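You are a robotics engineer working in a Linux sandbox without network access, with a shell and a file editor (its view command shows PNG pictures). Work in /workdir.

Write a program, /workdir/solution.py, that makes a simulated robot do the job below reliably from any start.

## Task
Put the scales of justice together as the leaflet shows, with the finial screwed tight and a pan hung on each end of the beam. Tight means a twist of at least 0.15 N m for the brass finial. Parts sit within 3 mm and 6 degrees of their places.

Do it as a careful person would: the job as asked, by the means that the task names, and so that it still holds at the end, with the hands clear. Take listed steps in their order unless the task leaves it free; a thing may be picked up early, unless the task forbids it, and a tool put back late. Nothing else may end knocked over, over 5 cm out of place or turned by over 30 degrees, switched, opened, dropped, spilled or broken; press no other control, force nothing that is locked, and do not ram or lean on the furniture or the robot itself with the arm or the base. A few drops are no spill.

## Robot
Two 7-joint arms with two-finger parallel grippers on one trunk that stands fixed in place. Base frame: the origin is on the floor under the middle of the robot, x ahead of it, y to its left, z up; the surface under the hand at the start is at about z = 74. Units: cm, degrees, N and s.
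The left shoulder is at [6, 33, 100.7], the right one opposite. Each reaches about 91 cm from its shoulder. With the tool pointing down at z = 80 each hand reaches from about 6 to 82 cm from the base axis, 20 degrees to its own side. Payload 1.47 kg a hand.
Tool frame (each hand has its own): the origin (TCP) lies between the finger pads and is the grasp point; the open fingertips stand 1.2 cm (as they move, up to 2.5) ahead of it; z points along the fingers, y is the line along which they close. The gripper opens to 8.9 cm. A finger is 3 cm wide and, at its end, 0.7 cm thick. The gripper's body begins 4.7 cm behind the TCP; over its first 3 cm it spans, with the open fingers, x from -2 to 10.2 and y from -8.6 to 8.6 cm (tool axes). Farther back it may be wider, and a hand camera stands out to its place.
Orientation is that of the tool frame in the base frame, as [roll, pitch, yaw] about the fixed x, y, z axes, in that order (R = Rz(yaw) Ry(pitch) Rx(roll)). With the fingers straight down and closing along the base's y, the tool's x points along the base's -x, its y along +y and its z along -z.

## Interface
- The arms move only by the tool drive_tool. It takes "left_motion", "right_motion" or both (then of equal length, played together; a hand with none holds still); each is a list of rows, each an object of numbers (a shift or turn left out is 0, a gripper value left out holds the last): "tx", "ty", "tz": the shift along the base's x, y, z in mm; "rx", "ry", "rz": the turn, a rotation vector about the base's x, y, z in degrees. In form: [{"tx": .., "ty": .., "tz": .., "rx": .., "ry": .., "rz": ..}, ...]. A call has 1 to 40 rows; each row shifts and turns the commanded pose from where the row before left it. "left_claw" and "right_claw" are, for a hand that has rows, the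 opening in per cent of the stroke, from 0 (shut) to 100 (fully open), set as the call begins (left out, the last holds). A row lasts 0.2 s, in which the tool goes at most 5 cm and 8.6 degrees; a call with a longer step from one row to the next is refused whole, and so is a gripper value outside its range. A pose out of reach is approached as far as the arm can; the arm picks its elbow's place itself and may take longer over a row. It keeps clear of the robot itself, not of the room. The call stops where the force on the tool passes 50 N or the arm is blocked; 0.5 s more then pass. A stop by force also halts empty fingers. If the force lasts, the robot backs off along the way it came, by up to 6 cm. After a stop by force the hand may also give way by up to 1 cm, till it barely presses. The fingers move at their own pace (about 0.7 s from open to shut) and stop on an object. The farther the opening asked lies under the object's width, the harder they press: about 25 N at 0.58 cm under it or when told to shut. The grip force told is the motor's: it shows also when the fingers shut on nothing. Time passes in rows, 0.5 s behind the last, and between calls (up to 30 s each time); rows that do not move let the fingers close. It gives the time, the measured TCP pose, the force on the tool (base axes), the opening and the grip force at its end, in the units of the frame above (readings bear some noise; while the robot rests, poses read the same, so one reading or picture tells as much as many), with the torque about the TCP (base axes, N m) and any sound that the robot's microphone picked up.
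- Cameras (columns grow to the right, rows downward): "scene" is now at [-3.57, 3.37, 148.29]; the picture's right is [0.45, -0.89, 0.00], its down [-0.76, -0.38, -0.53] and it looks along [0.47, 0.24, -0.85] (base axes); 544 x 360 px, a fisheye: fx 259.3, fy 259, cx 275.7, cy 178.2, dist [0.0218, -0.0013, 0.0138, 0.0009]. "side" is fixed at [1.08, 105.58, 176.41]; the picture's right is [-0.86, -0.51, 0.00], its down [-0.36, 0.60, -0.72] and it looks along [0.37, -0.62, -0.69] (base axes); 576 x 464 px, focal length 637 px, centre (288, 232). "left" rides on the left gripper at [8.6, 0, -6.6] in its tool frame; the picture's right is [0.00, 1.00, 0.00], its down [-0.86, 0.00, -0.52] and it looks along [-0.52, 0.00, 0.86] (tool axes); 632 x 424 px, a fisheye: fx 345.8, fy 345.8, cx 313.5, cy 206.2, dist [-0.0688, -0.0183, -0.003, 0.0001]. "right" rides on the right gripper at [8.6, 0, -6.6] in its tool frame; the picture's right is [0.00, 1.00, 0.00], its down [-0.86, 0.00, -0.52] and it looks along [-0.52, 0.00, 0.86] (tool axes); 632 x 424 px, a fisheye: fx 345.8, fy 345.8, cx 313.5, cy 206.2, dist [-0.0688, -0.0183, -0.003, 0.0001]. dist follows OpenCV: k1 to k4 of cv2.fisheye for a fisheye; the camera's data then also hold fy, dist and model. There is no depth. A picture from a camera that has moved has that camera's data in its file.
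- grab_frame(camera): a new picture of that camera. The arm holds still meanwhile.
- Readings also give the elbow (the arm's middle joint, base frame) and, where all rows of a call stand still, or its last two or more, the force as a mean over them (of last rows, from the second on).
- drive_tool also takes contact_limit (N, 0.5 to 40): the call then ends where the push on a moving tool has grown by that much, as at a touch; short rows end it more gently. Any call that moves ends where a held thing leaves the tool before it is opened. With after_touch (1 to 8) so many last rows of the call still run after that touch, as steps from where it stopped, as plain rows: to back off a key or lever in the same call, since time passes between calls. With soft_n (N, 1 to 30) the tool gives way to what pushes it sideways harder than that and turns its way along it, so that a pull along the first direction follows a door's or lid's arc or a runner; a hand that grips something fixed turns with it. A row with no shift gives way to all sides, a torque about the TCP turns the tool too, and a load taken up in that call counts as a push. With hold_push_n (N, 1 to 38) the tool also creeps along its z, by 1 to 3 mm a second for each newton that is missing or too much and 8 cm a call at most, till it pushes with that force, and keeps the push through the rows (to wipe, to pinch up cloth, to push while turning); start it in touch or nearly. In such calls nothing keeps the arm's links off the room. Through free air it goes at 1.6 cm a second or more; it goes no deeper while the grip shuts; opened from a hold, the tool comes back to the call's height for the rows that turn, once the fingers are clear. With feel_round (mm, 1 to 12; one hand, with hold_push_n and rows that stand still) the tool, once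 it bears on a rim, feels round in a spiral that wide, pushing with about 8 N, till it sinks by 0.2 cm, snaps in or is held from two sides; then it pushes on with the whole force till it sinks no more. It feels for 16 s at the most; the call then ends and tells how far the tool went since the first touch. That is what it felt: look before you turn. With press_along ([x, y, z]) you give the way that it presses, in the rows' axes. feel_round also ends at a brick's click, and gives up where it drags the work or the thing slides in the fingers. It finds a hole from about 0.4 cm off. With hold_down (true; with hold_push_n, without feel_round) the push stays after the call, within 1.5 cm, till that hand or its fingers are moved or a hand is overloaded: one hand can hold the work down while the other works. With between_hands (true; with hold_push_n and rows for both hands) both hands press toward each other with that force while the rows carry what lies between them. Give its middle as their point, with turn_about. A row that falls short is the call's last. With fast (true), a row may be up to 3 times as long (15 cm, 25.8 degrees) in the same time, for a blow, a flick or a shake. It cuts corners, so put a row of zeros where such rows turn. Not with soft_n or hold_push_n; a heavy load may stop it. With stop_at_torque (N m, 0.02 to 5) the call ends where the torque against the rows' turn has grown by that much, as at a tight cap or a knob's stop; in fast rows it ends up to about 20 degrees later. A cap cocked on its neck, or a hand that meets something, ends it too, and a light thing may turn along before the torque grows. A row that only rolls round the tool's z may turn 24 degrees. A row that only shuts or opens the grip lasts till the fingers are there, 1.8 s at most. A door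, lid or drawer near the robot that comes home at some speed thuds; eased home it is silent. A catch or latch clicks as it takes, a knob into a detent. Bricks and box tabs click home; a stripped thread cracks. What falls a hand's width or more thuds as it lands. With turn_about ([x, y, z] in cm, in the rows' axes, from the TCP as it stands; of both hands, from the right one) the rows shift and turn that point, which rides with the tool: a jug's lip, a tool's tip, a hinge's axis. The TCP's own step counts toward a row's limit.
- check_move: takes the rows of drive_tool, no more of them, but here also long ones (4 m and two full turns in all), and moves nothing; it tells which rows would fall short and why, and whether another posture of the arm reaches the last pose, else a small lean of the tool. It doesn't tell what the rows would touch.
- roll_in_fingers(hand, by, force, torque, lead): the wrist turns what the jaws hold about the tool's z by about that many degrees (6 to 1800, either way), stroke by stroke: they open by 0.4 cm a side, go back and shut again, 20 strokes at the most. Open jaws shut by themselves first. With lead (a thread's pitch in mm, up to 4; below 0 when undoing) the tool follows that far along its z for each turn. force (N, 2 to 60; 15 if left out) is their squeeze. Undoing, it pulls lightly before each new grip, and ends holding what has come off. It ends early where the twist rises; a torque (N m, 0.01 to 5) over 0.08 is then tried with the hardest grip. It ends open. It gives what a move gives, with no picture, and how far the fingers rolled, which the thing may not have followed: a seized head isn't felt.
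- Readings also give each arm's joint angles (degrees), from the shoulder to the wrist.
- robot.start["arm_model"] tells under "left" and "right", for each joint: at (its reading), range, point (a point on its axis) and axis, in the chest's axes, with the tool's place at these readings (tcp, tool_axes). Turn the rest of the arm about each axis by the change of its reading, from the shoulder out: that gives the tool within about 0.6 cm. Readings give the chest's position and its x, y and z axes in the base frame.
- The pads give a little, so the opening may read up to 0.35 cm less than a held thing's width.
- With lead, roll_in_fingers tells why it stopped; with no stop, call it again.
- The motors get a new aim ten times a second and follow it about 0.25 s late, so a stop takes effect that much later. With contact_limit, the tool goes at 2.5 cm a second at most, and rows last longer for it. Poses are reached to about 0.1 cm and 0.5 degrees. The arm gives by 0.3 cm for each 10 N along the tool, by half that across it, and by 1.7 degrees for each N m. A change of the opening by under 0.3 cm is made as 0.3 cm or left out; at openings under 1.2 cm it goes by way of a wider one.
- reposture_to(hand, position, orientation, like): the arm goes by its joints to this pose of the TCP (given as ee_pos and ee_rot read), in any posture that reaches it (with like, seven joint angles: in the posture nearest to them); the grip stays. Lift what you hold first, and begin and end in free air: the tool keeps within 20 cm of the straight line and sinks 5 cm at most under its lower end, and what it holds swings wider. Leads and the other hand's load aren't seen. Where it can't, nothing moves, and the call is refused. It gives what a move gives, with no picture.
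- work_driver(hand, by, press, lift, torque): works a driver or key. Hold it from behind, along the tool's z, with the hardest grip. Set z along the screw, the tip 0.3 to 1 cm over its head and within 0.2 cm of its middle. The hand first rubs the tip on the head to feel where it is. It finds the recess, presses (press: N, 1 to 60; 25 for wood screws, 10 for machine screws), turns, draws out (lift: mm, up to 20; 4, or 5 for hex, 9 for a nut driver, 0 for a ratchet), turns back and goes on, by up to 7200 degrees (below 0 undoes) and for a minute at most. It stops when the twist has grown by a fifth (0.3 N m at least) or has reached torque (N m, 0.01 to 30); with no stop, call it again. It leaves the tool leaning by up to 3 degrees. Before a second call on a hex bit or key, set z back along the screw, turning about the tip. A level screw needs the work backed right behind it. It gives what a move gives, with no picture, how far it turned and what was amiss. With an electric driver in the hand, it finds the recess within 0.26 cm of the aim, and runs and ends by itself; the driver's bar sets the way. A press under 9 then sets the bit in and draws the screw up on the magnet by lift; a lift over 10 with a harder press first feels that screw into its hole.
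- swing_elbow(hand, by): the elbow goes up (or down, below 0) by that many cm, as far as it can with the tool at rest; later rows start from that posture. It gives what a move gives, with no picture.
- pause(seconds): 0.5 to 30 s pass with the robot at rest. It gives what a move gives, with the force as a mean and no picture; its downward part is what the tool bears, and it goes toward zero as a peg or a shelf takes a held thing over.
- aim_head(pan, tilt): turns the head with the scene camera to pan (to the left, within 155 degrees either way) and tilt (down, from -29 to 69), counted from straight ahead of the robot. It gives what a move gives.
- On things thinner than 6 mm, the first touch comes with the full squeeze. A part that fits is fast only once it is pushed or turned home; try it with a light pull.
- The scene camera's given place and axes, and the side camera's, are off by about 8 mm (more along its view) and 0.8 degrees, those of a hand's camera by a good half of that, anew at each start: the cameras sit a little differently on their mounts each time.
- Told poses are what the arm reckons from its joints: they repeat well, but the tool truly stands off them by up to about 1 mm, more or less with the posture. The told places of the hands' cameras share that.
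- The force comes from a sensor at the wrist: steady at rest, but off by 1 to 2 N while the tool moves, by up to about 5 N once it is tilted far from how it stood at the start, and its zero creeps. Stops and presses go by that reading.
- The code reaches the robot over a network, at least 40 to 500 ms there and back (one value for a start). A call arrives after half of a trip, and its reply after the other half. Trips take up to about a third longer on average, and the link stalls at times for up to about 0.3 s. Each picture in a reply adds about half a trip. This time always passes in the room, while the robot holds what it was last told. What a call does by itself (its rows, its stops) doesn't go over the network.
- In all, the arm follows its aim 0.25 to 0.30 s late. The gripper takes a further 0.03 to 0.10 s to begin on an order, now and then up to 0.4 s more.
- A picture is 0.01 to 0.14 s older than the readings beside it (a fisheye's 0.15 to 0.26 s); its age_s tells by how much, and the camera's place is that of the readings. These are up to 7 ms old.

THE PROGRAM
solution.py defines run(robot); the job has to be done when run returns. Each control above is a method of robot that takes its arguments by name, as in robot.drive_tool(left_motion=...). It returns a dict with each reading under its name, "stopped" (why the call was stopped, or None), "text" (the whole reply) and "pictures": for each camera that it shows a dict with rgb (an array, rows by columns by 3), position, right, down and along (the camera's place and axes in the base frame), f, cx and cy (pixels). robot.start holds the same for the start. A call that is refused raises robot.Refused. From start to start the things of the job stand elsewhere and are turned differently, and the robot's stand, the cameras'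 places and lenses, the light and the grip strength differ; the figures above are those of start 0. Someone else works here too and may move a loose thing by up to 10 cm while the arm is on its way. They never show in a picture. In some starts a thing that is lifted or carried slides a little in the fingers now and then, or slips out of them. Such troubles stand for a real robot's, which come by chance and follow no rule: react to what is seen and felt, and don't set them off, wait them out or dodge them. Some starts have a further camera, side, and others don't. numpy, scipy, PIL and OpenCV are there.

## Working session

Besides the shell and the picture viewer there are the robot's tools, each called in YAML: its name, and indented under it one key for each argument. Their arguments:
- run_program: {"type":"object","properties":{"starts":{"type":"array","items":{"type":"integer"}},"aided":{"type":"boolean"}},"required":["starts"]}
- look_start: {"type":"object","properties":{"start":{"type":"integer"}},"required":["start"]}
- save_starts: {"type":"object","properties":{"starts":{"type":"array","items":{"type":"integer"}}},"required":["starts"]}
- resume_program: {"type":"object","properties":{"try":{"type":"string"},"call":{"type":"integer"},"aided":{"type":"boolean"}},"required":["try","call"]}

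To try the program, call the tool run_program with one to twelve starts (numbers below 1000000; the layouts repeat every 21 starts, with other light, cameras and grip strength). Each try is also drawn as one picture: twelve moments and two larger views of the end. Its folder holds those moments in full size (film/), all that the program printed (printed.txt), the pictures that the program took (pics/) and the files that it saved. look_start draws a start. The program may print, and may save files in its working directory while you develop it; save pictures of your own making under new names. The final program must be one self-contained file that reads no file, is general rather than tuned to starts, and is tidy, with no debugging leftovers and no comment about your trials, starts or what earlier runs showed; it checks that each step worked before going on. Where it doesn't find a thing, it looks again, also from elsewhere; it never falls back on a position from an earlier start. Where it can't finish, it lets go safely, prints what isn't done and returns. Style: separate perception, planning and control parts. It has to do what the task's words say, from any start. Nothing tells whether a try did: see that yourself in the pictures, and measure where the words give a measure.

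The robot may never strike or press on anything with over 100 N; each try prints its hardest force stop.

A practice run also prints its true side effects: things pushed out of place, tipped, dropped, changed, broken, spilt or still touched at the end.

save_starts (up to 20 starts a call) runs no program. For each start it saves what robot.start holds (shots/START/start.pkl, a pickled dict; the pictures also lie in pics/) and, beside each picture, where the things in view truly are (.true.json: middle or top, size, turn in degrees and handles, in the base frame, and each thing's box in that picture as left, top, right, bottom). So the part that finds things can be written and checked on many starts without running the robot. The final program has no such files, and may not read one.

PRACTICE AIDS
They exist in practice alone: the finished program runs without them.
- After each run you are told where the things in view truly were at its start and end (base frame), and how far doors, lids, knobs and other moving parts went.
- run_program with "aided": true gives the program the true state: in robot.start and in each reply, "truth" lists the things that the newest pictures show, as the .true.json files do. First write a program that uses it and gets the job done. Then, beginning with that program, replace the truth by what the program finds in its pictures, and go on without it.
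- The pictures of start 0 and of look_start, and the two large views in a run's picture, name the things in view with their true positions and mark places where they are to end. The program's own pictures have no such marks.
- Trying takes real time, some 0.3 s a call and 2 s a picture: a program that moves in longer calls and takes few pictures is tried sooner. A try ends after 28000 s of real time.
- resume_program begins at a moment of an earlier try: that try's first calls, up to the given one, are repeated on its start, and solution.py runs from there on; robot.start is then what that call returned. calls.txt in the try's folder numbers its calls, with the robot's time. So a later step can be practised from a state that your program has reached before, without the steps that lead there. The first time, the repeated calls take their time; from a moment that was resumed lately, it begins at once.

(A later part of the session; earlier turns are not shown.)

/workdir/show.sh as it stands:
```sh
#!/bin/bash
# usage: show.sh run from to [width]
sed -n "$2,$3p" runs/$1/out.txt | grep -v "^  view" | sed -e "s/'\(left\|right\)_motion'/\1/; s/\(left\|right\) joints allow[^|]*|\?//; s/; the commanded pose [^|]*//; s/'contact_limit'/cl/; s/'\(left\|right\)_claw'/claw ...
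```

```bash
cd /workdir && ./show.sh 024_start39 521 1035 230 | grep "choose\|drag\|workable\|claw: 0\|stopped\|^[a-z]\|lower" | cut -c1-200 | head -70
```

```text
  choose (8.2s) pan cost 8.2 left w2.20 tool [72.21 22.58 83.96] tilt 25 -> seat [76.9   4.19 81.45] yaw -8.8 lean 0.0
   #337 t=923 drive {left: 1 claw: 0.0} -> p[72.16 22.61 84.17] r[-179.9 -25.0 6.6] F[-0.5 -0.1 2.5] w2.20 J[1 34 10 101 -29 24 39] 
   #338 t=925 drive {left: 10} -> p[74.65 20.08 94.16] r[179.5 -24.5 7.3] F[-1.0 -0.3 -0.1] w0.00 J[1 31 14 88 -23 40 33]  stopped in row 6 (left hand): the held thing left the tool
the pan has left the fingers
  choose (0.2s) None
  drag (0.8s) pan cost 1.2 left w6.75 tool [71.77 16.03 78.49] tilt 18 -> table [72.37 19.79 77.31] yaw -15.3 lean 89.3
   #408 t=1105 drive {left: 1 claw: 0.0} -> p[71.72 15.98 78.61] r[161.8 -3.9 76.2] F[-0.9 -0.5 2.6] w6.65 J[8 43 8 93 -19 28 105] 
  choose (0.1s) None
  drag (1.3s) pan cost 1.1 left w6.75 tool [72.92 17.21 78.35] tilt 17 -> table [73.57 23.76 77.39] yaw 166.9 lean 105.8
   #483 t=1301 drive {left: 1 claw: 0.0} -> p[72.92 17.15 78.33] r[162.5 -1.7 60.9] F[0.1 -0.6 0.0] w6.47 J[5 45 9 90 -6 29 76] 
  choose (8.9s) None
  workable (1.3s) [65.5   5.45 74.  ] yaw 170.6 lean 0.0 False
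  workable (1.0s) [68.5   2.45 74.  ] yaw 170.6 lean 0.0 False
  workable (0.8s) [68.5   8.45 74.  ] yaw 170.6 lean 0.0 False
  workable (0.6s) [71.5   5.45 74.  ] yaw 170.6 lean 0.0 False
  workable (1.1s) [68.5   5.45 74.  ] yaw -164.4 lean 0.0 False
  workable (0.3s) [68.5   5.45 74.  ] yaw 145.6 lean 0.0 True
  drag (5.5s) plinth cost 6.4 left w2.45 tool [69.1   5.35 92.07] tilt 20 -> table [68.5   5.45 74.  ] yaw 145.6 lean 0.0
   #496 t=1338 drive {left: 1 claw: 0.0} -> p[69.07 5.37 92.03] r[179.8 -20.0 -9.4] F[-0.2 -1.1 -0.1] w2.33 J[8 34 22 87 -24 44 30] 
  choose (9.8s) None
  workable (0.2s) [65.77  5.36 74.  ] yaw 145.3 lean 0.0 True
  drag (0.4s) plinth cost 6.4 left w2.45 tool [69.37  5.31 92.07] tilt 20 -> table [65.77  5.36 74.  ] yaw 145.3 lean 0.0
   #508 t=1368 drive {left: 1 claw: 0.0} -> p[69.35 5.26 92.08] r[179.8 -20.0 -4.7] F[0.2 -3.3 0.4] w2.48 J[8 35 22 85 -27 46 36] 
  workable (0.1s) [66.57  5.24 74.  ] yaw 130.8 lean 0.0 True
  choose (10.3s) None
  workable (0.1s) [63.57  5.24 74.  ] yaw 130.8 lean 0.0 True
  drag (0.4s) plinth cost 6.4 left w2.45 tool [67.14  5.04 92.07] tilt 20 -> table [63.57  5.24 74.  ] yaw 130.8 lean 0.0
   #544 t=1461 drive {left: 1 claw: 0.0} -> p[67.06 5.07 92.06] r[179.8 -20.1 -18.9] F[-0.2 -1.2 -0.2] w2.48 J[9 29 19 93 -17 40 17] 
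  choose (0.1s) None
  drag (0.9s) pan cost 1.1 left w6.75 tool [72.94 23.16 78.45] tilt 17 -> table [76.61 23.72 77.5 ] yaw -12.6 lean 106.6
   #619 t=1634 drive {left: 1 claw: 0.0} -> p[72.98 23.23 78.46] r[162.4 -2.2 60.5] F[-0.3 -0.8 2.0] w6.47 J[0 43 9 93 -3 28 68] 
  choose (10.3s) None
  workable (0.2s) [62.71  4.84 74.  ] yaw 113.3 lean 0.0 True
  drag (0.5s) plinth cost 6.4 left w2.45 tool [66.31  4.77 92.07] tilt 20 -> table [62.71  4.84 74.  ] yaw 113.3 lean 0.0
   #632 t=1667 drive {left: 1 claw: 0.0} -> p[66.26 4.77 92.06] r[179.9 -20.1 -5.4] F[-0.2 -1.7 -0.1] w2.48 J[11 29 19 93 -24 42 36] 
  workable (0.1s) [63.52  4.53 74.  ] yaw 127.5 lean 0.0 True
  choose (11.0s) None
  workable (0.2s) [60.52  4.53 74.  ] yaw 127.5 lean 0.0 True
  drag (0.5s) plinth cost 6.1 left w2.45 tool [63.52  4.53 91.69] tilt 0 -> table [60.52  4.53 74.  ] yaw 127.5 lean 0.0
   #668 t=1759 drive {left: 1 claw: 0.0} -> p[63.51 4.55 91.69] r[180.0 0.2 7.7] F[0.5 -1.6 -0.3] w2.48 J[15 38 17 73 -11 71 40] 
  workable (0.1s) [60.83  4.3  74.  ] yaw 146.9 lean 0.0 True
  choose (10.5s) pan cost 11.8 left w2.20 tool [73.37 16.83 76.97] tilt 15 -> table [ 42. -12.  74.] yaw 90.0 lean 0.0
   #704 t=1851 drive {left: 1 claw: 0.0} -> p[73.42 16.86 77.11] r[179.6 14.6 -114.1] F[-0.6 -1.1 0.3] w2.15 J[9 59 16 62 -32 63 -81] 
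   #711 t=1876 drive {left: 11 cl: 3.0} -> p[40.63 -12.91 81.43] r[-33.0 -88.6 -114.3] F[0.0 -1.0 0.3] w2.12 J[62 69 27 75 -94 119 143]  stopped in row 10 (left hand): the force on the tool changed by
  lower (2.7s) pan over 0.02
  choose (2.7s) pan cost 5.4 right w2.20 tool [ 41.47 -12.    84.14] tilt 12 -> seat [68.   -0.26 81.45] yaw -32.5 lean 0.0
   #724 t=1904 drive {right: 1 claw: 0.0} -> p[41.54 -12.04 84.16] r[-180.0 -12.0 1.6] F[-0.4 0.0 0.0] w2.20 J[-11 -6 44 148 -5 26 36] 
   #725 t=1907 drive {right: 17} -> p[57.82 -14.55 101.71] r[-168.9 -13.0 25.7] F[-0.8 -0.2 -0.1] w0.00 J[-6 6 22 106 13 58 -17]  heard: thud | stopped in row 10 (right hand): the held thing left the 
the pan has left the fingers
```

```bash
cd /workdir && ls && wc -l src/*.py && ls runs | tail -20 && cat show.sh && cat build.sh
```

```text
__pycache__
base.py
build.sh
dev.py
ed.py
exp1.py
exp2.py
exp3.py
exp4.py
exp5.py
fit1.py
fit2.py
fitdev.py
kin.py
layouts.pkl
log.py
mock.py
mont.py
pics
rect.py
runs
shots
show.sh
solution.py
src
start0
t.py
t2.py
t3.py
v
xlib.py
   108 src/a_geometry.py
   238 src/b_shapes.py
   270 src/c_vision.py
   470 src/d_scene.py
    83 src/e_kinematics.py
   137 src/f_grasps.py
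   322 src/g_planner.py
   102 src/h_control.py
   567 src/i_job.py
  2297 total
022_start34
022_start36
023_start21
023_start22
023_start25
023_start29
023_start30
023_start36
024_start31
024_start33
024_start35
024_start37
024_start38
024_start39
024_start40
024_start41
024_start42
024_start43
024_start44
024_start45
#!/bin/bash
# usage: show.sh run from to [width]
sed -n "$2,$3p" runs/$1/out.txt | grep -v "^  view" | sed -e "s/'\(left\|right\)_motion'/\1/; s/\(left\|right\) joints allow[^|]*|\?//; s/; the commanded pose [^|]*//; s/'contact_limit'/cl/; s/'\(left\|right\)_claw'/claw/; s/, / /g; s/ T-\?[0-9.]* w/ w/" | cut -c1-${4:-200}
#!/bin/bash
# usage: build.sh [extra dev files...]
cd /workdir; cat src/*.py "$@" > solution.py; python3 -m py_compile solution.py
```

```bash
cd /workdir && cat src/g_planner.py
```

```text
# ---------------------------------------------------------------------------
# Planning: clearances, routes and the choice of grasps
# ---------------------------------------------------------------------------

HOVER = 8.0              # how far the open hand stands back for a look before it takes a part
PLAY = 1.4               # how much wider than a part the fingers open
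HANDLING = 4.0           # the cost of one more pick and place, against the costs of awkward grasps
SHUN = 2.5               # the cost of a pose that has led to trouble
LINK_RADIUS = 5.5
BULGES = ((-7, 0), (0, 10), (0, -10), (-15, 0), (-10, 15), (-10, -15), (8, 0), (-24, 0))   # the detours of a route

# A beam that is held by its faces cannot be set down flat; let go like this, it tips onto its underside.
TIPPED = [shift(z=0.6) @ resting("beam", turn(X, roll)) for roll in (48, -48)]

Site = namedtuple("Site", "pose way rest")               # way: the offsets through which a part comes in, if lifted
Move = namedtuple("Move", "cost hand grasp tool site")   # tool: where the hand takes the part


def table_site(T, rest=None):
    """A place on the table, with the pose in which a part that is left there comes to rest. Seats have none."""
    return Site(T, [2.5 * Z], T if rest is None else rest)


def seats(plinth, kind):
    """The free seats for a kind of part. Each way ends just over the first touch."""
    if kind != "pan":
        height = {"column": STEP_TOP, "beam": STEP_TOP + COLUMN_HEIGHT, "finial": THREAD_TOP}[kind]
        return [Site(plinth.pose @ shift(z=height), [(STUD_TOP - height + gap) * Z for gap in (2.0, 0.45)], None)]
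    beam = plinth.pose @ dict(plinth.mounted)["beam"]
    hung = [plinth.pose @ offset for other, offset in plinth.mounted if other == "pan"]
    ends = beam @ turn(Z, np.array([0, 180])) @ shift(PIN_SPAN, 0, BEAM_HEIGHT - BOSS_BOTTOM)
    ways = [np.array([start, (2.3, 0, 2.6), (0, 0, 2.6), (0, 0, 2.0)])
            for start in ((6.3, 0, 2.6), (2.3, 5.9, 2.6), (2.3, -5.9, 2.6))]
    return [Site(end, list(way @ end[:3, :3].T), None)
            for end in ends if all(apart(end, pan)[0] > PIN_SPAN for pan in hung) for way in ways]


def stages(plinth):
    """Each kind that is yet to be mounted, with the scales as they will stand by then."""
    for kind in PARTS[1 + len(plinth.mounted):]:
        yield kind, plinth
        plinth = plinth.moved(np.eye(4))
        plinth.mounted.append((kind, inv(plinth.pose) @ seats(plinth, kind)[0].pose))


def nearest_hold(kind, sites, grasp, tool):
    """The site, and the tool pose that holds a part there, which lie nearest to a tool pose."""
    holds = [(site, hold) for site in sites for hold in site.pose @ symmetries(kind) @ grasp.tool]
    return min(holds, key=lambda pair: np.dot(apart(pair[1], tool), (1, 0.2)))


def hand_points(opening):
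    """The hand's boxes, with room to spare round all but the fingers' ends, and their corners."""
    boxes = np.vstack([hand_boxes(opening), [CAMERA_BOX]])
    boxes[4:] += (-0.5, 0.5)
    return boxes, np.array([(x, y, z) for xs, ys, zs in boxes for x in xs for y in ys for z in zs])


class Space:
    """The room that the table and some things leave free."""

    def __init__(self, things, table):
        self.things, self.table = things, table
        self.cloud = np.vstack([thing.cloud for thing in things] + [[(0, 0, -1e3)]])
        self.tree = cKDTree(self.cloud)

    def plus(self, thing):
        return Space(self.things + [thing], self.table)

    def top(self, kinds):
        return max([thing.cloud[:, 2].max() for thing in self.things if thing.kind in kinds] + [self.table])

    def free_spots(self):
        """The two roomiest spots in the middle of the table."""
        spots = np.array([(x, y, self.table) for x in range(42, 63, 4) for y in range(-16, 25, 4)], float)
        room = cKDTree(self.cloud[:-1, :2]).query(spots[:, :2])[0]
        merit = np.minimum(room, 18) - 0.1 * np.linalg.norm(spots[:, :2] - (52, 0), axis=1)
        best = spots[merit.argmax()]
        return best, spots[np.argmax(merit - 100 * (np.linalg.norm(spots - best, axis=1) < 12))]

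    def distance(self, points):
        return np.minimum(self.tree.query(points, distance_upper_bound=10)[0], 10)

    def hand_gap(self, tools, opening):
        """How far the hand stays from the things (3 cm at most); negative where it meets the table."""
        boxes, corners = hand_points(opening)
        gaps = np.where(apply(tools, corners)[..., 2].min(1) > self.table + 0.07, 3.0, -1.0)
        bounds = np.stack([corners.min(0), corners.max(0)], -1)[None]
        for chunk in np.array_split(np.flatnonzero(gaps > 0), 1 + len(tools) // 100):
            if len(chunk):
                near = self.cloud[cKDTree(tools[chunk, :3, 3]).query(self.cloud)[0] < 30]
                local = apply(inv(tools[chunk]), near)
                index = np.nonzero(box_distance(local, bounds) < 3)
                np.minimum.at(gaps, chunk[index[0]], box_distance(local[index], boxes))
        return gaps

    def link_gap(self, arm, joints):
        """How far the forearm and the wrist stay from the things and the table."""
        points = arm.forward(joints)[1]
        spine = np.concatenate([np.linspace(points[:, 3], points[:, 4], 8), points[None, :, 6]])
        return np.minimum(self.distance(spine), spine[..., 2] - self.table).min(0) - LINK_RADIUS

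    def admits(self, kind, site, gap):
        """Whether a part keeps this far from the things at a site and on its way there."""
        places = pose(p=np.array(site.way + [np.zeros(3)])) @ site.pose
        return self.load_gap(places, SHAPES[kind].cloud).min() > gap

    def load_gap(self, tools, load):
        return self.distance(apply(tools, load)).min(1) if len(load) else np.full(len(tools), 10.0)


class Planner:
    def __init__(self, start):
        self.arms = {hand: Arm(start, hand) for hand in HANDS}
        self.shunned = []        # (hand, tool pose, cost) for what has led to trouble in the present step

    def shun(self, hand, tools):
        """The extra cost of tool poses within about 4 cm or 25 degrees of those that led to trouble."""
        return sum(np.where(np.linalg.norm((tools - tool) * (7, 7, 7, 1), axis=(1, 2)) < 4, cost, 0)
                   for other, tool, cost in self.shunned if other == hand)

    def burden(self, hand, tools, openings, space):
        """How awkward each tool pose is; infinite if it is out of reach or not clear."""
        gaps, cost = np.zeros(len(tools)), np.full(len(tools), np.inf)
        near = self.arms[hand].stretch(tools) < LONGEST_STRETCH + 0.5
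        for opening in np.unique(openings[near]):
            gaps[near & (openings == opening)] = space.hand_gap(tools[near & (openings == opening)], opening)
        clear = gaps > 0.07
        if clear.any():
            joints, awkward = self.arms[hand].postures(tools[clear])
            awkward[space.link_gap(self.arms[hand], joints) < 1] = np.inf
            cost[clear] = awkward + np.maximum(1 - gaps[clear], 0)
        return cost

    def rate(self, hand, kind, grasps, site, space):
        """The cost of each grasp at a site, and the tool pose of its best look-alike."""
        alike = site.pose @ symmetries(kind)[:, None] @ np.array([grasp.tool for grasp in grasps])
        tools, widths = alike.reshape(-1, 4, 4), np.tile([grasp.width for grasp in grasps], len(alike))
        tilt = 180 - lean(tools)
        cost = (site.rest is None) * ((tilt / 25) ** 2 + 8 * np.maximum(-tools[:, 2, 0], 0)) + self.shun(hand, tools)
        stations = [(tools, widths)] + [(tools @ shift(z=-back), widths + PLAY) for back in (0, HOVER / 2, HOVER)]
        stations += [(shift(*offset) @ tools, widths) for offset in site.way]
        worst = np.zeros(len(tools))
        for poses, openings in stations:
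            alive = np.isfinite(worst)
            if alive.any():
                worst[alive] = np.maximum(worst[alive], self.burden(hand, poses[alive], openings[alive], space))
        cost = (cost + worst + 0.2 * (1 - tools[:, 0, 0])).reshape(alike.shape[:2])
        return cost.min(0), alike[cost.argmin(0), np.arange(len(grasps))]

    def spare_sites(self, kind, space):
        """Places on the table, within both hands' reach, where a part can be set down and taken anew."""
        sites = []
        for spot in space.free_spots():
            for attitude, yaws in RESTS[kind][:2 if kind in ROUND else 1]:
                for place in shift(*spot) @ turn(Z, np.arange(0, yaws[-1] + 1, 30)):
                    sites.append(table_site(place @ resting(kind, attitude)))
                    if kind == "beam":
                        sites += [table_site(place @ tipped, sites[-1].rest) for tipped in TIPPED]
        return [site for site in sites if space.admits(kind, site, 2.5)]

    def choose(self, thing, seats, space, holding=None):
        """The first move of the easiest way to bring a part to one of its seats, or None.

        With no seats given it is put aside. Holding is the hand and the grasp, if the part
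        is in a hand already; with no way to a seat it is then put aside as well."""
        grasps = [grasp for grasp in grasps_at(thing.kind, thing.pose) if grasp.carries] + ([holding[1]] if holding else [])
        own = np.array([grasp.cost for grasp in grasps])

        def rated(site):
            return np.array([self.rate(hand, thing.kind, grasps, site, space)[0] for hand in HANDS])

        first, tools = zip(*(self.rate(hand, thing.kind, grasps, table_site(thing.pose), space) for hand in HANDS))
        if holding:
            first = np.full(np.shape(first), np.inf)
            first[HANDS.index(holding[0]), -1] = 0
        if not np.isfinite(first).any():
            return None
        never = np.full(np.shape(first), np.inf)
        sites, arriving, leaving = [None] + seats, [never] + [rated(site) for site in seats], [first] + [never] * len(seats)
        for spare in (False, True):
            for site in self.spare_sites(thing.kind, space) if spare else []:
                sites.append(site)
                arriving.append(rated(site))
                leaving.append(arriving[-1] if site.rest is site.pose else rated(table_site(site.rest)))
            pairs = np.array(leaving)[:, None] + np.array(arriving) + own + HANDLING
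            graph = pairs.min((2, 3))
            totals, before = dijkstra(np.where(np.isfinite(graph), graph, 0), indices=0, return_predecessors=True)
            totals[1 + len(seats):] += 1e3 if holding or not seats else np.inf
            step = 1 + np.r_[totals[1:], np.inf].argmin()
            total = np.r_[totals, np.inf][step]
            if total < 2 * HANDLING:
                break
        if not np.isfinite(total):
            return None
        while before[step] != 0:
            step = before[step]
        h, g = np.unravel_index(pairs[0, step].argmin(), pairs.shape[2:])
        return Move(total, HANDS[h], grasps[g], tools[h][g], sites[step])

    def placing(self, hand, kind, grasp, sites, space):
        """The easiest of these sites for a part that is held so, with the tool's pose there, or None."""
        ratings = [self.rate(hand, kind, [grasp], site, space) for site in sites]
        options = [(costs[0], site, tools[0]) for site, (costs, tools) in zip(sites, ratings) if np.isfinite(costs[0])]
        return min(options, key=lambda option: option[0])[1:] if options else None

    def workable(self, plinth, space, limit):
        """Whether each step that is left can be done with no more than this cost."""
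        if len(plinth.mounted) <= 3 and self.upright_hand(finial_grip(plinth.pose), space) is None:
            return False
        return all(self.easy(kind, seats(model, kind)[:3], space.plus(model), limit) for kind, model in stages(plinth))

    def takeable(self, thing, space, limit=8):
        return self.easy(thing.kind, [table_site(thing.pose)], space, limit)

    def easy(self, kind, sites, space, limit):
        """Whether a part can be held at one of these sites with no more than this cost."""
        grasps = sorted((g for g in grasps_at(kind, sites[0].pose) if g.carries and g.cost < limit), key=lambda g: g.cost)
        batches = [grasps[first:first + 40] for first in range(0, len(grasps), 40)]
        return any((self.rate(hand, kind, batch, site, space)[0] + [g.cost for g in batch]).min() < limit
                   for batch in batches for site in sites for hand in HANDS)

    def upright_hand(self, point, space):
        """The hand and tool pose that can best roll the finial with the TCP at this point, or None."""
        tools = np.array([hand_down(point, azimuth) for azimuth in range(-180, 180, 15)])
        if space.hand_gap(tools, 2 * FINIAL_RADIUS + PLAY).min() < 0.07:
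            return None
        costs = []
        for hand in HANDS:
            joints, cost = self.arms[hand].postures(np.vstack([tools, shift(z=3) @ tools]))
            costs.append(cost.reshape(2, -1).max(0) + np.abs(joints[:len(tools), 6]) / 180 + self.shun(hand, tools))
        h, t = np.unravel_index(np.argmin(costs), np.shape(costs))
        return (HANDS[h], tools[t]) if np.isfinite(costs[h][t]) else None

    def drag(self, thing, space, suits):
        """The shortest slide of a thing over the table that makes it suit, as a Move, or None."""
        grasps = fitting(apply(inv(thing.pose), thing.cloud), grasps_at(thing.kind, thing.pose))
        moves = []
        for hand in HANDS if grasps else []:
            costs, tools = self.rate(hand, thing.kind, grasps, table_site(thing.pose), space)
            moves += [Move(cost + g.cost, hand, g, tool, None) for cost, g, tool in zip(costs, grasps, tools) if cost < np.inf]
        moves = sorted(moves, key=lambda move: move.cost)[:8]
        centre = shift(*thing.pose[:2, 3])
        slides = [(np.hypot(x, y) + abs(yaw) / 6, shift(x, y) @ centre @ turn(Z, yaw) @ inv(centre))
                  for x in range(-21, 7, 3) for y in range(-15, 16, 3) for yaw in (0, 25, -25, 50, -50)]
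        for _, slide in sorted(slides, key=lambda pair: pair[0])[1:] if moves else []:
            site = Site(slide @ thing.pose, [], slide @ thing.pose)
            clear = next((move for move in moves if self.slides_freely(thing, move._replace(site=site), space)), None)
            if clear and suits(thing.moved(slide)):
                return clear._replace(site=site)
        return None

    def slides_freely(self, thing, move, space):
        """Whether a drag keeps both the thing and the hand clear."""
        motions = np.vstack([[thing.pose], line(thing.pose, move.site.pose)]) @ inv(thing.pose)
        gaps = space.load_gap(motions, thing.cloud)
        if gaps.min() < min(1.5, gaps[0] - 0.15) or gaps[-1] < 1.5:
            return False
        tools = np.vstack([motions @ move.tool, [motions[-1] @ move.tool @ shift(z=-HOVER)]])
        return np.isfinite(self.burden(move.hand, tools, np.full(len(tools), move.grasp.width + PLAY), space)).all()

    def retreat(self, hand, tool):
        """The pose to which a hand draws back along its fingers, as far as the arm's reach lets it."""
        tools = tool @ pose(p=np.outer(np.linspace(HOVER, 3, 6), -Z))
        within = self.arms[hand].stretch(tools) < LONGEST_STRETCH + 0.3
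        return tools[within.argmax() if within.any() else -1]

    def climb(self, hand, tool, height):
        """A path up by this height that draws in where the arm's reach ends, or None."""
        arm = self.arms[hand]
        inward = unit((arm.shoulder - tool[:3, 3]) * (1, 1, 0))
        rises, pulls = np.linspace(0, height, 2 + int(height / 2))[1:], np.arange(0, 18, 1.5)
        tools = pose(p=rises[:, None, None] * Z + pulls[:, None] * inward) @ tool
        within = arm.stretch(tools) < LONGEST_STRETCH - 0.7 * (rises[:, None] > 2)
        if not within.any(1).all():
            return None
        return np.vstack([[tool], tools[np.arange(len(rises)), within.argmax(1)]])

    def route(self, hand, joints, start, goal, opening, load, space):
        """A clear path for the tool: up, across and down. Load: the held part's points in the tool frame."""
        arm = self.arms[hand]
        outline = np.vstack([hand_points(opening)[1], load])

        def lowest(tools):
            return apply(tools, outline)[..., 2].min(-1)

        def gaps(tools):
            return np.minimum(space.hand_gap(tools, opening), space.load_gap(tools, load))

        def passable(path):
            reach = np.min([np.linalg.norm((path[:, :3, 3] - end[:3, 3]) / (4, 4, 40), axis=1) + 0.7 * gap - 0.1
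                            for end, gap in zip((start, goal), at_ends)], axis=0)
            if (gaps(path) < np.minimum(reach, 2.0)).any():
                return False
            passed = arm.follow(path, joints)
            return passed is not None and space.link_gap(arm, passed).min() > 0.5

        at_ends = gaps(np.array([start, goal]))
        distance, angle = apart(start, goal)
        if distance < 6 and angle < 30 and passable(line(start, goal)):
            return line(start, goal)
        tall = ("column", "pan") if len(load) else ("column", "pan", "plinth", "finial")
        safe = max(space.top(tall) + 2.5, space.table + 6, min(lowest(goal), space.table + 22))
        for level in safe + np.array([0, 5, 10, -4, -8]):
            up, down = (self.climb(hand, end, max(level - lowest(end), 0.01)) for end in (start, goal))
            risen = arm.follow(up, joints) if up is not None and down is not None else None
            if risen is None:
                continue
            arrived = arm.postures(down[-1:])[0][0]
            count = int(max(apart(up[-1], down[-1])[0] / 1.2, np.abs(arrived - risen[-1]).max() / 4)) + 3
            shares = np.linspace(0, 1, count)
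            swing = arm.forward(risen[-1] + shares[:, None] * (arrived - risen[-1]))[0]
            bumps = np.sin(np.pi * np.array([shares, shares ** 2.5, (1 - shares) ** 2.5]))
            for detour in [(0, 0, 0)] + [np.outer(bump, (*bulge, 0)) for bulge in BULGES for bump in bumps]:
                across = pose(p=detour) @ swing
                across[:, 2, 3] += np.maximum(level - lowest(across), 0)
                path = np.vstack([up[1:], across[1:-1], down[::-1]])
                if passable(path):
                    return path
        return None
```

```bash
cd /workdir && cat src/h_control.py && sed -n 1,300p src/i_job.py
```

```text
# ---------------------------------------------------------------------------
# Control: moving the hands and reading them
# ---------------------------------------------------------------------------

ROW_TURN = 7.5           # degrees
MOST_ROWS = 40


def rows_along(path, step):
    """Rows that follow a path with a gentle start and end, none longer than step."""
    effort = [max(distance / step, angle / ROW_TURN, 1e-6) for distance, angle in map(apart, path, path[1:])]
    marks = np.r_[0, np.cumsum(effort)]
    if marks[-1] < 1:
        pace = np.ones(1)
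    else:
        count = int(marks[-1]) + 3
        pace = np.minimum(np.minimum(np.arange(count), np.arange(count)[::-1]) + 1, 3)
    places = np.interp(np.cumsum(pace) / pace.sum() * marks[-1], marks, np.arange(len(path)))
    index = np.minimum(places.astype(int), len(path) - 2)
    stops = [path[0]] + [between(path[i], path[i + 1], share) for i, share in zip(index, places - index)]
    return [dict(zip(("tx", "ty", "tz", "rx", "ry", "rz"), np.r_[10 * (b - a)[:3, 3], rotation_vector(a, b)].tolist()))
            for a, b in zip(stops, stops[1:])]


class Hands:
    """The robot's two hands, with their latest readings."""

    def __init__(self, robot):
        self.robot, self.readings = robot, robot.start
        self.aims = {}           # the commanded poses, where known; the hands stick a little off them

    def call(self, control, **arguments):
        try:
            reply = getattr(self.robot, control)(**arguments)
        except self.robot.Refused as refusal:
            raise Trouble(f"{control} was refused: {refusal}") from refusal
        if "left_ee_pos" in reply:
            self.readings = reply
        return reply

    def tool(self, hand):
        R = Rotation.from_euler("xyz", self.readings[hand + "_ee_rot"], degrees=True).as_matrix()
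        return pose(R, self.readings[hand + "_ee_pos"])

    def joints(self, hand):
        return np.array(self.readings[hand + "_joint angles"])

    def opening(self, hand):
        return float(np.clip(self.readings[hand + "_grip_width"], 0, FULL_OPENING))

    def drive(self, hand, rows, **options):
        """Play rows; gives the reason if they were stopped."""
        for first in range(0, len(rows), MOST_ROWS):
            stopped = self.call("drive_tool", **{hand + "_motion": rows[first:first + MOST_ROWS]}, **options)["stopped"]
            if stopped:
                return stopped
        return None

    def follow(self, hand, path, step=3.5, **options):
        aim = self.aims.pop(hand, self.tool(hand))
        stopped = self.drive(hand, rows_along(np.vstack([[aim], path]), step), **options)
        distance, angle = apart(path[-1], self.tool(hand))
        if not stopped and distance < 0.3 and angle < 2:
            self.aims[hand] = between(path[-1], self.tool(hand), 0.25)
        return stopped

    def straight(self, hand, goal, step=2.0, **options):
        return self.follow(hand, goal[None], step, **options)

    def reposture(self, hand, goal, joints):
        self.aims.pop(hand, None)
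        self.call("reposture_to", hand=hand, position=goal[:3, 3].tolist(), like=joints.tolist(),
                  orientation=Rotation.from_matrix(goal[:3, :3]).as_euler("xyz", degrees=True).tolist())

    def open(self, hand, opening):
        self.drive(hand, [{}], **{hand + "_claw": float(min(100, 100 * opening / FULL_OPENING))})

    def feel(self, hand, width):
        """Press down lightly and feel round in a spiral, width mm wide, till the held part sinks."""
        self.aims.pop(hand, None)
        self.drive(hand, [{}], hold_push_n=4, feel_round=width, press_along=[0, 0, -1])

    def screw(self, hand, degrees, torque, lead):
        """Roll what lies between the fingers, clockwise if degrees is positive; tells whether the twist rose."""
        self.aims.pop(hand, None)
        reply = self.call("roll_in_fingers", hand=hand, by=degrees, force=15, torque=torque, lead=lead)
        return "twist" in (reply["stopped"] or "")

    def bears_twist(self, hand, torque):
        """Grip and turn clockwise by a few degrees; tells whether this torque was met."""
        self.aims.pop(hand, None)
        self.open(hand, 0)
        return "torque" in (self.drive(hand, [{"rz": -0.3}] * 20, stop_at_torque=torque) or "")

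    def pause(self, seconds):
        self.call("pause", seconds=seconds)

    def picture(self, hand):
        self.pause(0.5)
        return self.call("grab_frame", camera=hand)["pictures"][hand]


# ---------------------------------------------------------------------------
# Control: getting about and looking, with one hand at a time
# ---------------------------------------------------------------------------

PARKS = {"left": hand_down((44, 52, 108)), "right": hand_down((44, -52, 108))}
LOOKOUTS = [
    {"left": [((58, 40, 103), 0, 35), ((58, 24, 103), 90, 15), ((58, 32, 103), -90, 15)],
     "right": [((58, -8, 103), 0, 35), ((58, -6, 103), -70, 12), ((58, -6, 103), 110, 15)]},
    {"left": [((44, 48, 104), 20, 15), ((64, 50, 103), 60, 25), ((62, 16, 103), 0, 30), ((42, 16, 104), -60, 10)],
     "right": [((44, -26, 104), -20, 15), ((64, -28, 103), -60, 25), ((64, 2, 103), 50, 25), ((42, -2, 104), 60, 10)]},
]
FEELER = 3.0             # N, the touch that ends a careful move


class Worker:
    def __init__(self, robot):
        self.hands, self.planner, self.scene = Hands(robot), Planner(robot.start), Scene()
        self.hand = None         # the working hand; the other one is parked
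        self.grasp = None        # how it holds a part, as last measured
        self.way_back = []       # the poses by which it came into a tight place

    @property
    def tool(self):
        return self.hands.tool(self.hand)

    def space(self, *without):
        things = [thing for thing in self.scene.parts + [self.scene.leaflet] if thing and thing not in without]
        return Space(things, self.scene.calibration.table)

    def route(self, goal):
        held = self.scene.held
        load = apply(inv(self.grasp.tool), SHAPES[held.kind].cloud) if held else np.zeros((0, 3))
        return self.planner.route(self.hand, self.hands.joints(self.hand), self.tool, goal,
                                  self.hands.opening(self.hand), load, self.space())

    def plain_posture(self, tool):
        return self.planner.arms[self.hand].postures(tool[None])[0][0]

    def back_off(self):
        while self.way_back:
            self.hands.straight(self.hand, self.way_back.pop(), 1.0)

    def park(self, routed=True):
        """Take the hand aside and bring its arm into its plainest posture. With no route, it goes straight up first."""
        self.back_off()
        park = PARKS[self.hand]
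        path = self.route(park) if routed else None
        if path is None:
            path = self.planner.climb(self.hand, self.tool, max(park[2, 3] - self.tool[2, 3], 0.5))
        if path is not None:
            self.hands.follow(self.hand, path)
        self.hands.reposture(self.hand, park, self.plain_posture(park))

    def use(self, hand, opening):
        """Work with this hand from now on; an arm that has wound itself up is straightened."""
        self.back_off()
        if self.hand and (self.hand != hand or np.abs(self.plain_posture(self.tool) - self.hands.joints(hand)).max() > 45):
            self.park()
        self.hand = hand
        if abs(self.hands.opening(hand) - opening) > 0.3:
            self.hands.open(hand, opening)

    def travel(self, goal):
        self.back_off()
        path = self.route(goal)
        if path is None:
            self.park()
            path = self.route(goal)
        if path is None:
            raise Blocked(f"there is no clear way for the {self.hand} hand")
        self.arrive(self.hands.follow(self.hand, path), goal)

    def creep(self, goal, step=0.5):
        """A straight move that ends at a touch."""
        self.arrive(self.hands.straight(self.hand, goal, step, contact_limit=2 * FEELER), goal)

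    def arrive(self, stopped, goal):
        self.check_hold()
        distance, angle = apart(self.tool, goal)
        if distance > 0.5 or angle > 3:
            raise Trouble(f"the {self.hand} hand stayed {distance:.1f} cm and {angle:.0f} degrees short ({stopped})")

    def check_hold(self):
        held = self.scene.held
        if held and self.hands.opening(self.hand) < max(self.grasp.width - 0.7, 0.15):
            self.scene.forget(held)
            raise Surprise(f"the {held.kind} has left the fingers")

    def view(self):
        picture = self.hands.picture(self.hand)
        return View(self.hand, picture, self.scene.calibration, self.tool, self.hands.opening(self.hand))

    def look(self):
        """Take a picture and bring the scene and the grasp up to date."""
        view, held = self.view(), self.scene.held
        self.check_hold()
        if held:
            held.pose = self.tool @ inv(self.grasp.tool)
            self.scene.locate_held(view)
            self.grasp = self.grasp._replace(tool=inv(held.pose) @ self.tool)
        self.scene.update(view)
        return view

    def look_at_plinth(self):
        view = self.look()
        if not self.scene.locate_plinth([view]):
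            raise Surprise("the plinth is not where it was")
        return view

    def tour(self, lookouts):
        """Pictures from those of these places that the hands can get to."""
        views = []
        for hand in sorted(lookouts, key=lambda hand: hand != self.hand):
            for lookout in lookouts[hand]:
                self.use(hand, FULL_OPENING)
                path = self.route(hand_down(*lookout))
                if path is None:
                    self.park()
                    path = self.route(hand_down(*lookout))
                if path is not None:
                    self.hands.follow(hand, path)
                    views.append(self.view())
        return views

    def round_plinth(self):
        """Lookouts from which the plinth is seen closely and from several sides."""
        middle = self.scene.plinth.middle
        hand = HANDS[int(middle[1] < 0)]
        places = [(middle + apply(turn(Z, azimuth), (-14, 0, 18)), azimuth, 30) for azimuth in (-80, -20, 40, 100)]
        return {hand: places}

    def look_round_plinth(self):
        views = self.tour(self.round_plinth())
        if not views or not self.scene.locate_plinth(views):
            raise Surprise("the plinth is not where it was")
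        return views


# ---------------------------------------------------------------------------
# Control: taking, leaving and mounting parts
# ---------------------------------------------------------------------------

CAUGHT = {"column": 1.0, "beam": 0.45, "finial": 0.45, "pan": 0.75}   # a part that catches stays higher over its seat
SPIRALS = {"column": 4, "beam": 1.5, "finial": 4, "pan": 4}           # mm; a caught beam is round the stud already
TIGHT = 0.15             # N m
TWIST = 0.24             # N m, well over tight and well under what turns the plinth on the table
THREAD_LEAD = 0.8        # mm


class Handler(Worker):
    def __init__(self, robot):
        super().__init__(robot)
        self.intent = None       # the hand and the tool pose that the present plan depends on

    def pick(self, thing, move):
        opening = move.grasp.width + PLAY
        self.intent = move.hand, move.tool
        self.use(move.hand, opening)
        self.travel(move.tool @ shift(z=-HOVER))
        if not self.scene.locate(thing, [self.look()]):
            raise Surprise(f"the {thing.kind} is not where it was")
        grasp = renewed(move.grasp, move.tool, thing)
        _, tool = nearest_hold(thing.kind, [table_site(thing.pose)], grasp, move.tool)
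        distance, angle = apart(tool, move.tool)
        if distance > 1 or angle > 8 or not fitting(SHAPES[thing.kind].cloud, [grasp]):
            raise Surprise(f"the {thing.kind} has moved")
        if self.space(thing).hand_gap(line(tool @ shift(z=-HOVER), tool), opening).min() < 0:
            raise Trouble(f"the {thing.kind} has to be taken another way")
        self.hands.straight(self.hand, tool @ shift(z=1 - HOVER))
        self.way_back = [tool @ shift(z=-HOVER)]
        self.creep(tool)
        self.hands.open(self.hand, 0)
        width = self.hands.opening(self.hand)
        if abs(width - grasp.width + 0.05) > 0.35:
            self.let_go(opening)
            self.scene.forget(thing)
            self.look()
            raise Trouble(f"the fingers closed to {width:.1f} cm where the {thing.kind} should be")
        self.scene.parts.remove(thing)
        self.scene.held, self.grasp, self.way_back = thing, grasp, []

    def let_go(self, opening):
        self.hands.open(self.hand, opening)
        self.way_back = [self.planner.retreat(self.hand, self.tool)]
        self.back_off()

    def lower(self, goal, beyond=0.7):
        """Go down till the held part bears; gives how far it then is over its goal."""
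        self.hands.straight(self.hand, shift(z=-beyond) @ goal, 0.25, contact_limit=FEELER)
        self.check_hold()
        return self.tool[2, 3] - goal[2, 3]

    def head_for(self, sites):
        """Carry the held part to where the way into the easiest of these sites begins; gives it and the tool's goal."""
        kind = self.scene.held.kind
        placing = self.planner.placing(self.hand, kind, self.grasp, sites, self.space())
        if placing is None:
            raise Trouble(f"the {kind} cannot be brought there as it is held")
        site, goal = placing
        self.intent = self.hand, goal
        self.travel(shift(*site.way[0]) @ goal)
        return site, goal

    def leave(self, site):
        """Let the held part go at a site on the table, and see how it has come to rest."""
        thing, self.scene.held = self.scene.held, None
        thing.pose, thing.perched = site.rest, False
        self.scene.parts.append(thing)
        self.let_go(self.grasp.width + PLAY)
        if not self.scene.locate(thing, [self.look()]):
            self.scene.forget(thing)

    def put_down(self, site):
        kind = self.scene.held.kind
        _, goal = self.head_for([site])
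        self.look()
        if not self.space().admits(kind, site, 1.0):
            raise Surprise(f"the place for the {kind} is no longer free")
        _, goal = nearest_hold(kind, [site], self.grasp, goal)
        self.creep(shift(z=1.5) @ goal)
        if self.lower(goal, 0.5 if site.rest is site.pose else 0) > 0.7:
            raise Trouble(f"the {kind} did not come down on the table")
        self.leave(site)

    def drag(self, site):
        """Slide the held part over the table; the heavy plinth is lifted just clear of it."""
        held = self.scene.held
        _, goal = nearest_hold(held.kind, [site], self.grasp, site.pose @ inv(held.pose) @ self.tool)
        raised = shift(z=1.4 if held.kind == "plinth" else 0.05)
        self.hands.follow(self.hand, raised @ np.array([self.tool, goal]), 0.8)
        self.hands.straight(self.hand, goal)
        self.leave(site)

    def line_up(self, site, goal, stations):
        """Bring the held part along these stations of its way, steering by sight; gives the seat and the tool's goal."""
        held = self.scene.held
        for count, (here, there) in enumerate(zip(stations, stations[1:] + stations[-1:] * 3), 1):
            self.look_at_plinth()
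            if held.fit < GOOD_FIT:
                raise Trouble(f"the {held.kind} is not seen in the fingers as it should be")
            before, (seat, goal) = goal, nearest_hold(held.kind, seats(self.scene.plinth, held.kind), self.grasp, goal)
            distance, angle = apart(before, goal)
            if distance > 1.5 or angle > 15:
                raise Surprise(f"the {held.kind} and its seat have shifted against each other")
            if distance > 0.3 or angle > 3:
                self.creep(shift(*here) @ goal)
            if here is not there:
                self.way_back.append(shift(*here) @ goal)
            self.creep(shift(*there) @ goal)
            if count >= len(stations) and distance < 0.08:
                break
        return site._replace(pose=seat.pose), goal

    def insert(self, goal):
        """Slide the held part home, feeling for the hole where it catches; tells whether it got there."""
        kind, over = self.scene.held.kind, self.lower(goal)
        for _ in range(4):
            if over < CAUGHT[kind]:
                break
            self.hands.feel(self.hand, SPIRALS[kind])
            self.check_hold()
            before, over = over, self.tool[2, 3] - goal[2, 3]
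            if before - over < 0.15:
                break
        return -0.55 < over < CAUGHT[kind]

    def mount(self, sites):
        kind = self.scene.held.kind
        site, goal = self.head_for(sites)
        stations = list(site.way)
        for _ in range(3):
            site, goal = self.line_up(site, goal, stations)
            self.way_back.append(self.tool)
            if self.insert(goal):
                self.scene.held = None
                self.scene.mounted.append((kind, inv(self.scene.plinth.pose) @ site.pose))
                return self.let_go(self.grasp.width + PLAY)
            print(f"the {kind} did not go home")
            self.hands.straight(self.hand, self.way_back.pop(), 1.0)
            stations = stations[-1:]
        raise Trouble(f"the {kind} would not go to its seat")

    def grip_finial(self):
        """Set a hand upright round the finial's drum."""
        self.intent = self.planner.upright_hand(finial_grip(self.scene.plinth.pose), self.space())
        if self.intent is None:
            raise Trouble("no hand can stand upright over the finial")
        hand, tool = self.intent
        self.use(hand, 2 * FINIAL_RADIUS + PLAY)
        self.travel(shift(z=3) @ tool)
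        self.look_at_plinth()
        grip = finial_grip(self.scene.plinth.pose)
        if np.linalg.norm(grip - tool[:3, 3]) > 1:
            raise Surprise("the finial is not where it was")
        tool = pose(tool[:3, :3], grip)
        self.hands.straight(hand, shift(z=2.8) @ tool)
        self.way_back = [shift(z=3) @ tool]
        self.creep(tool)

    def screw_finial(self):
```

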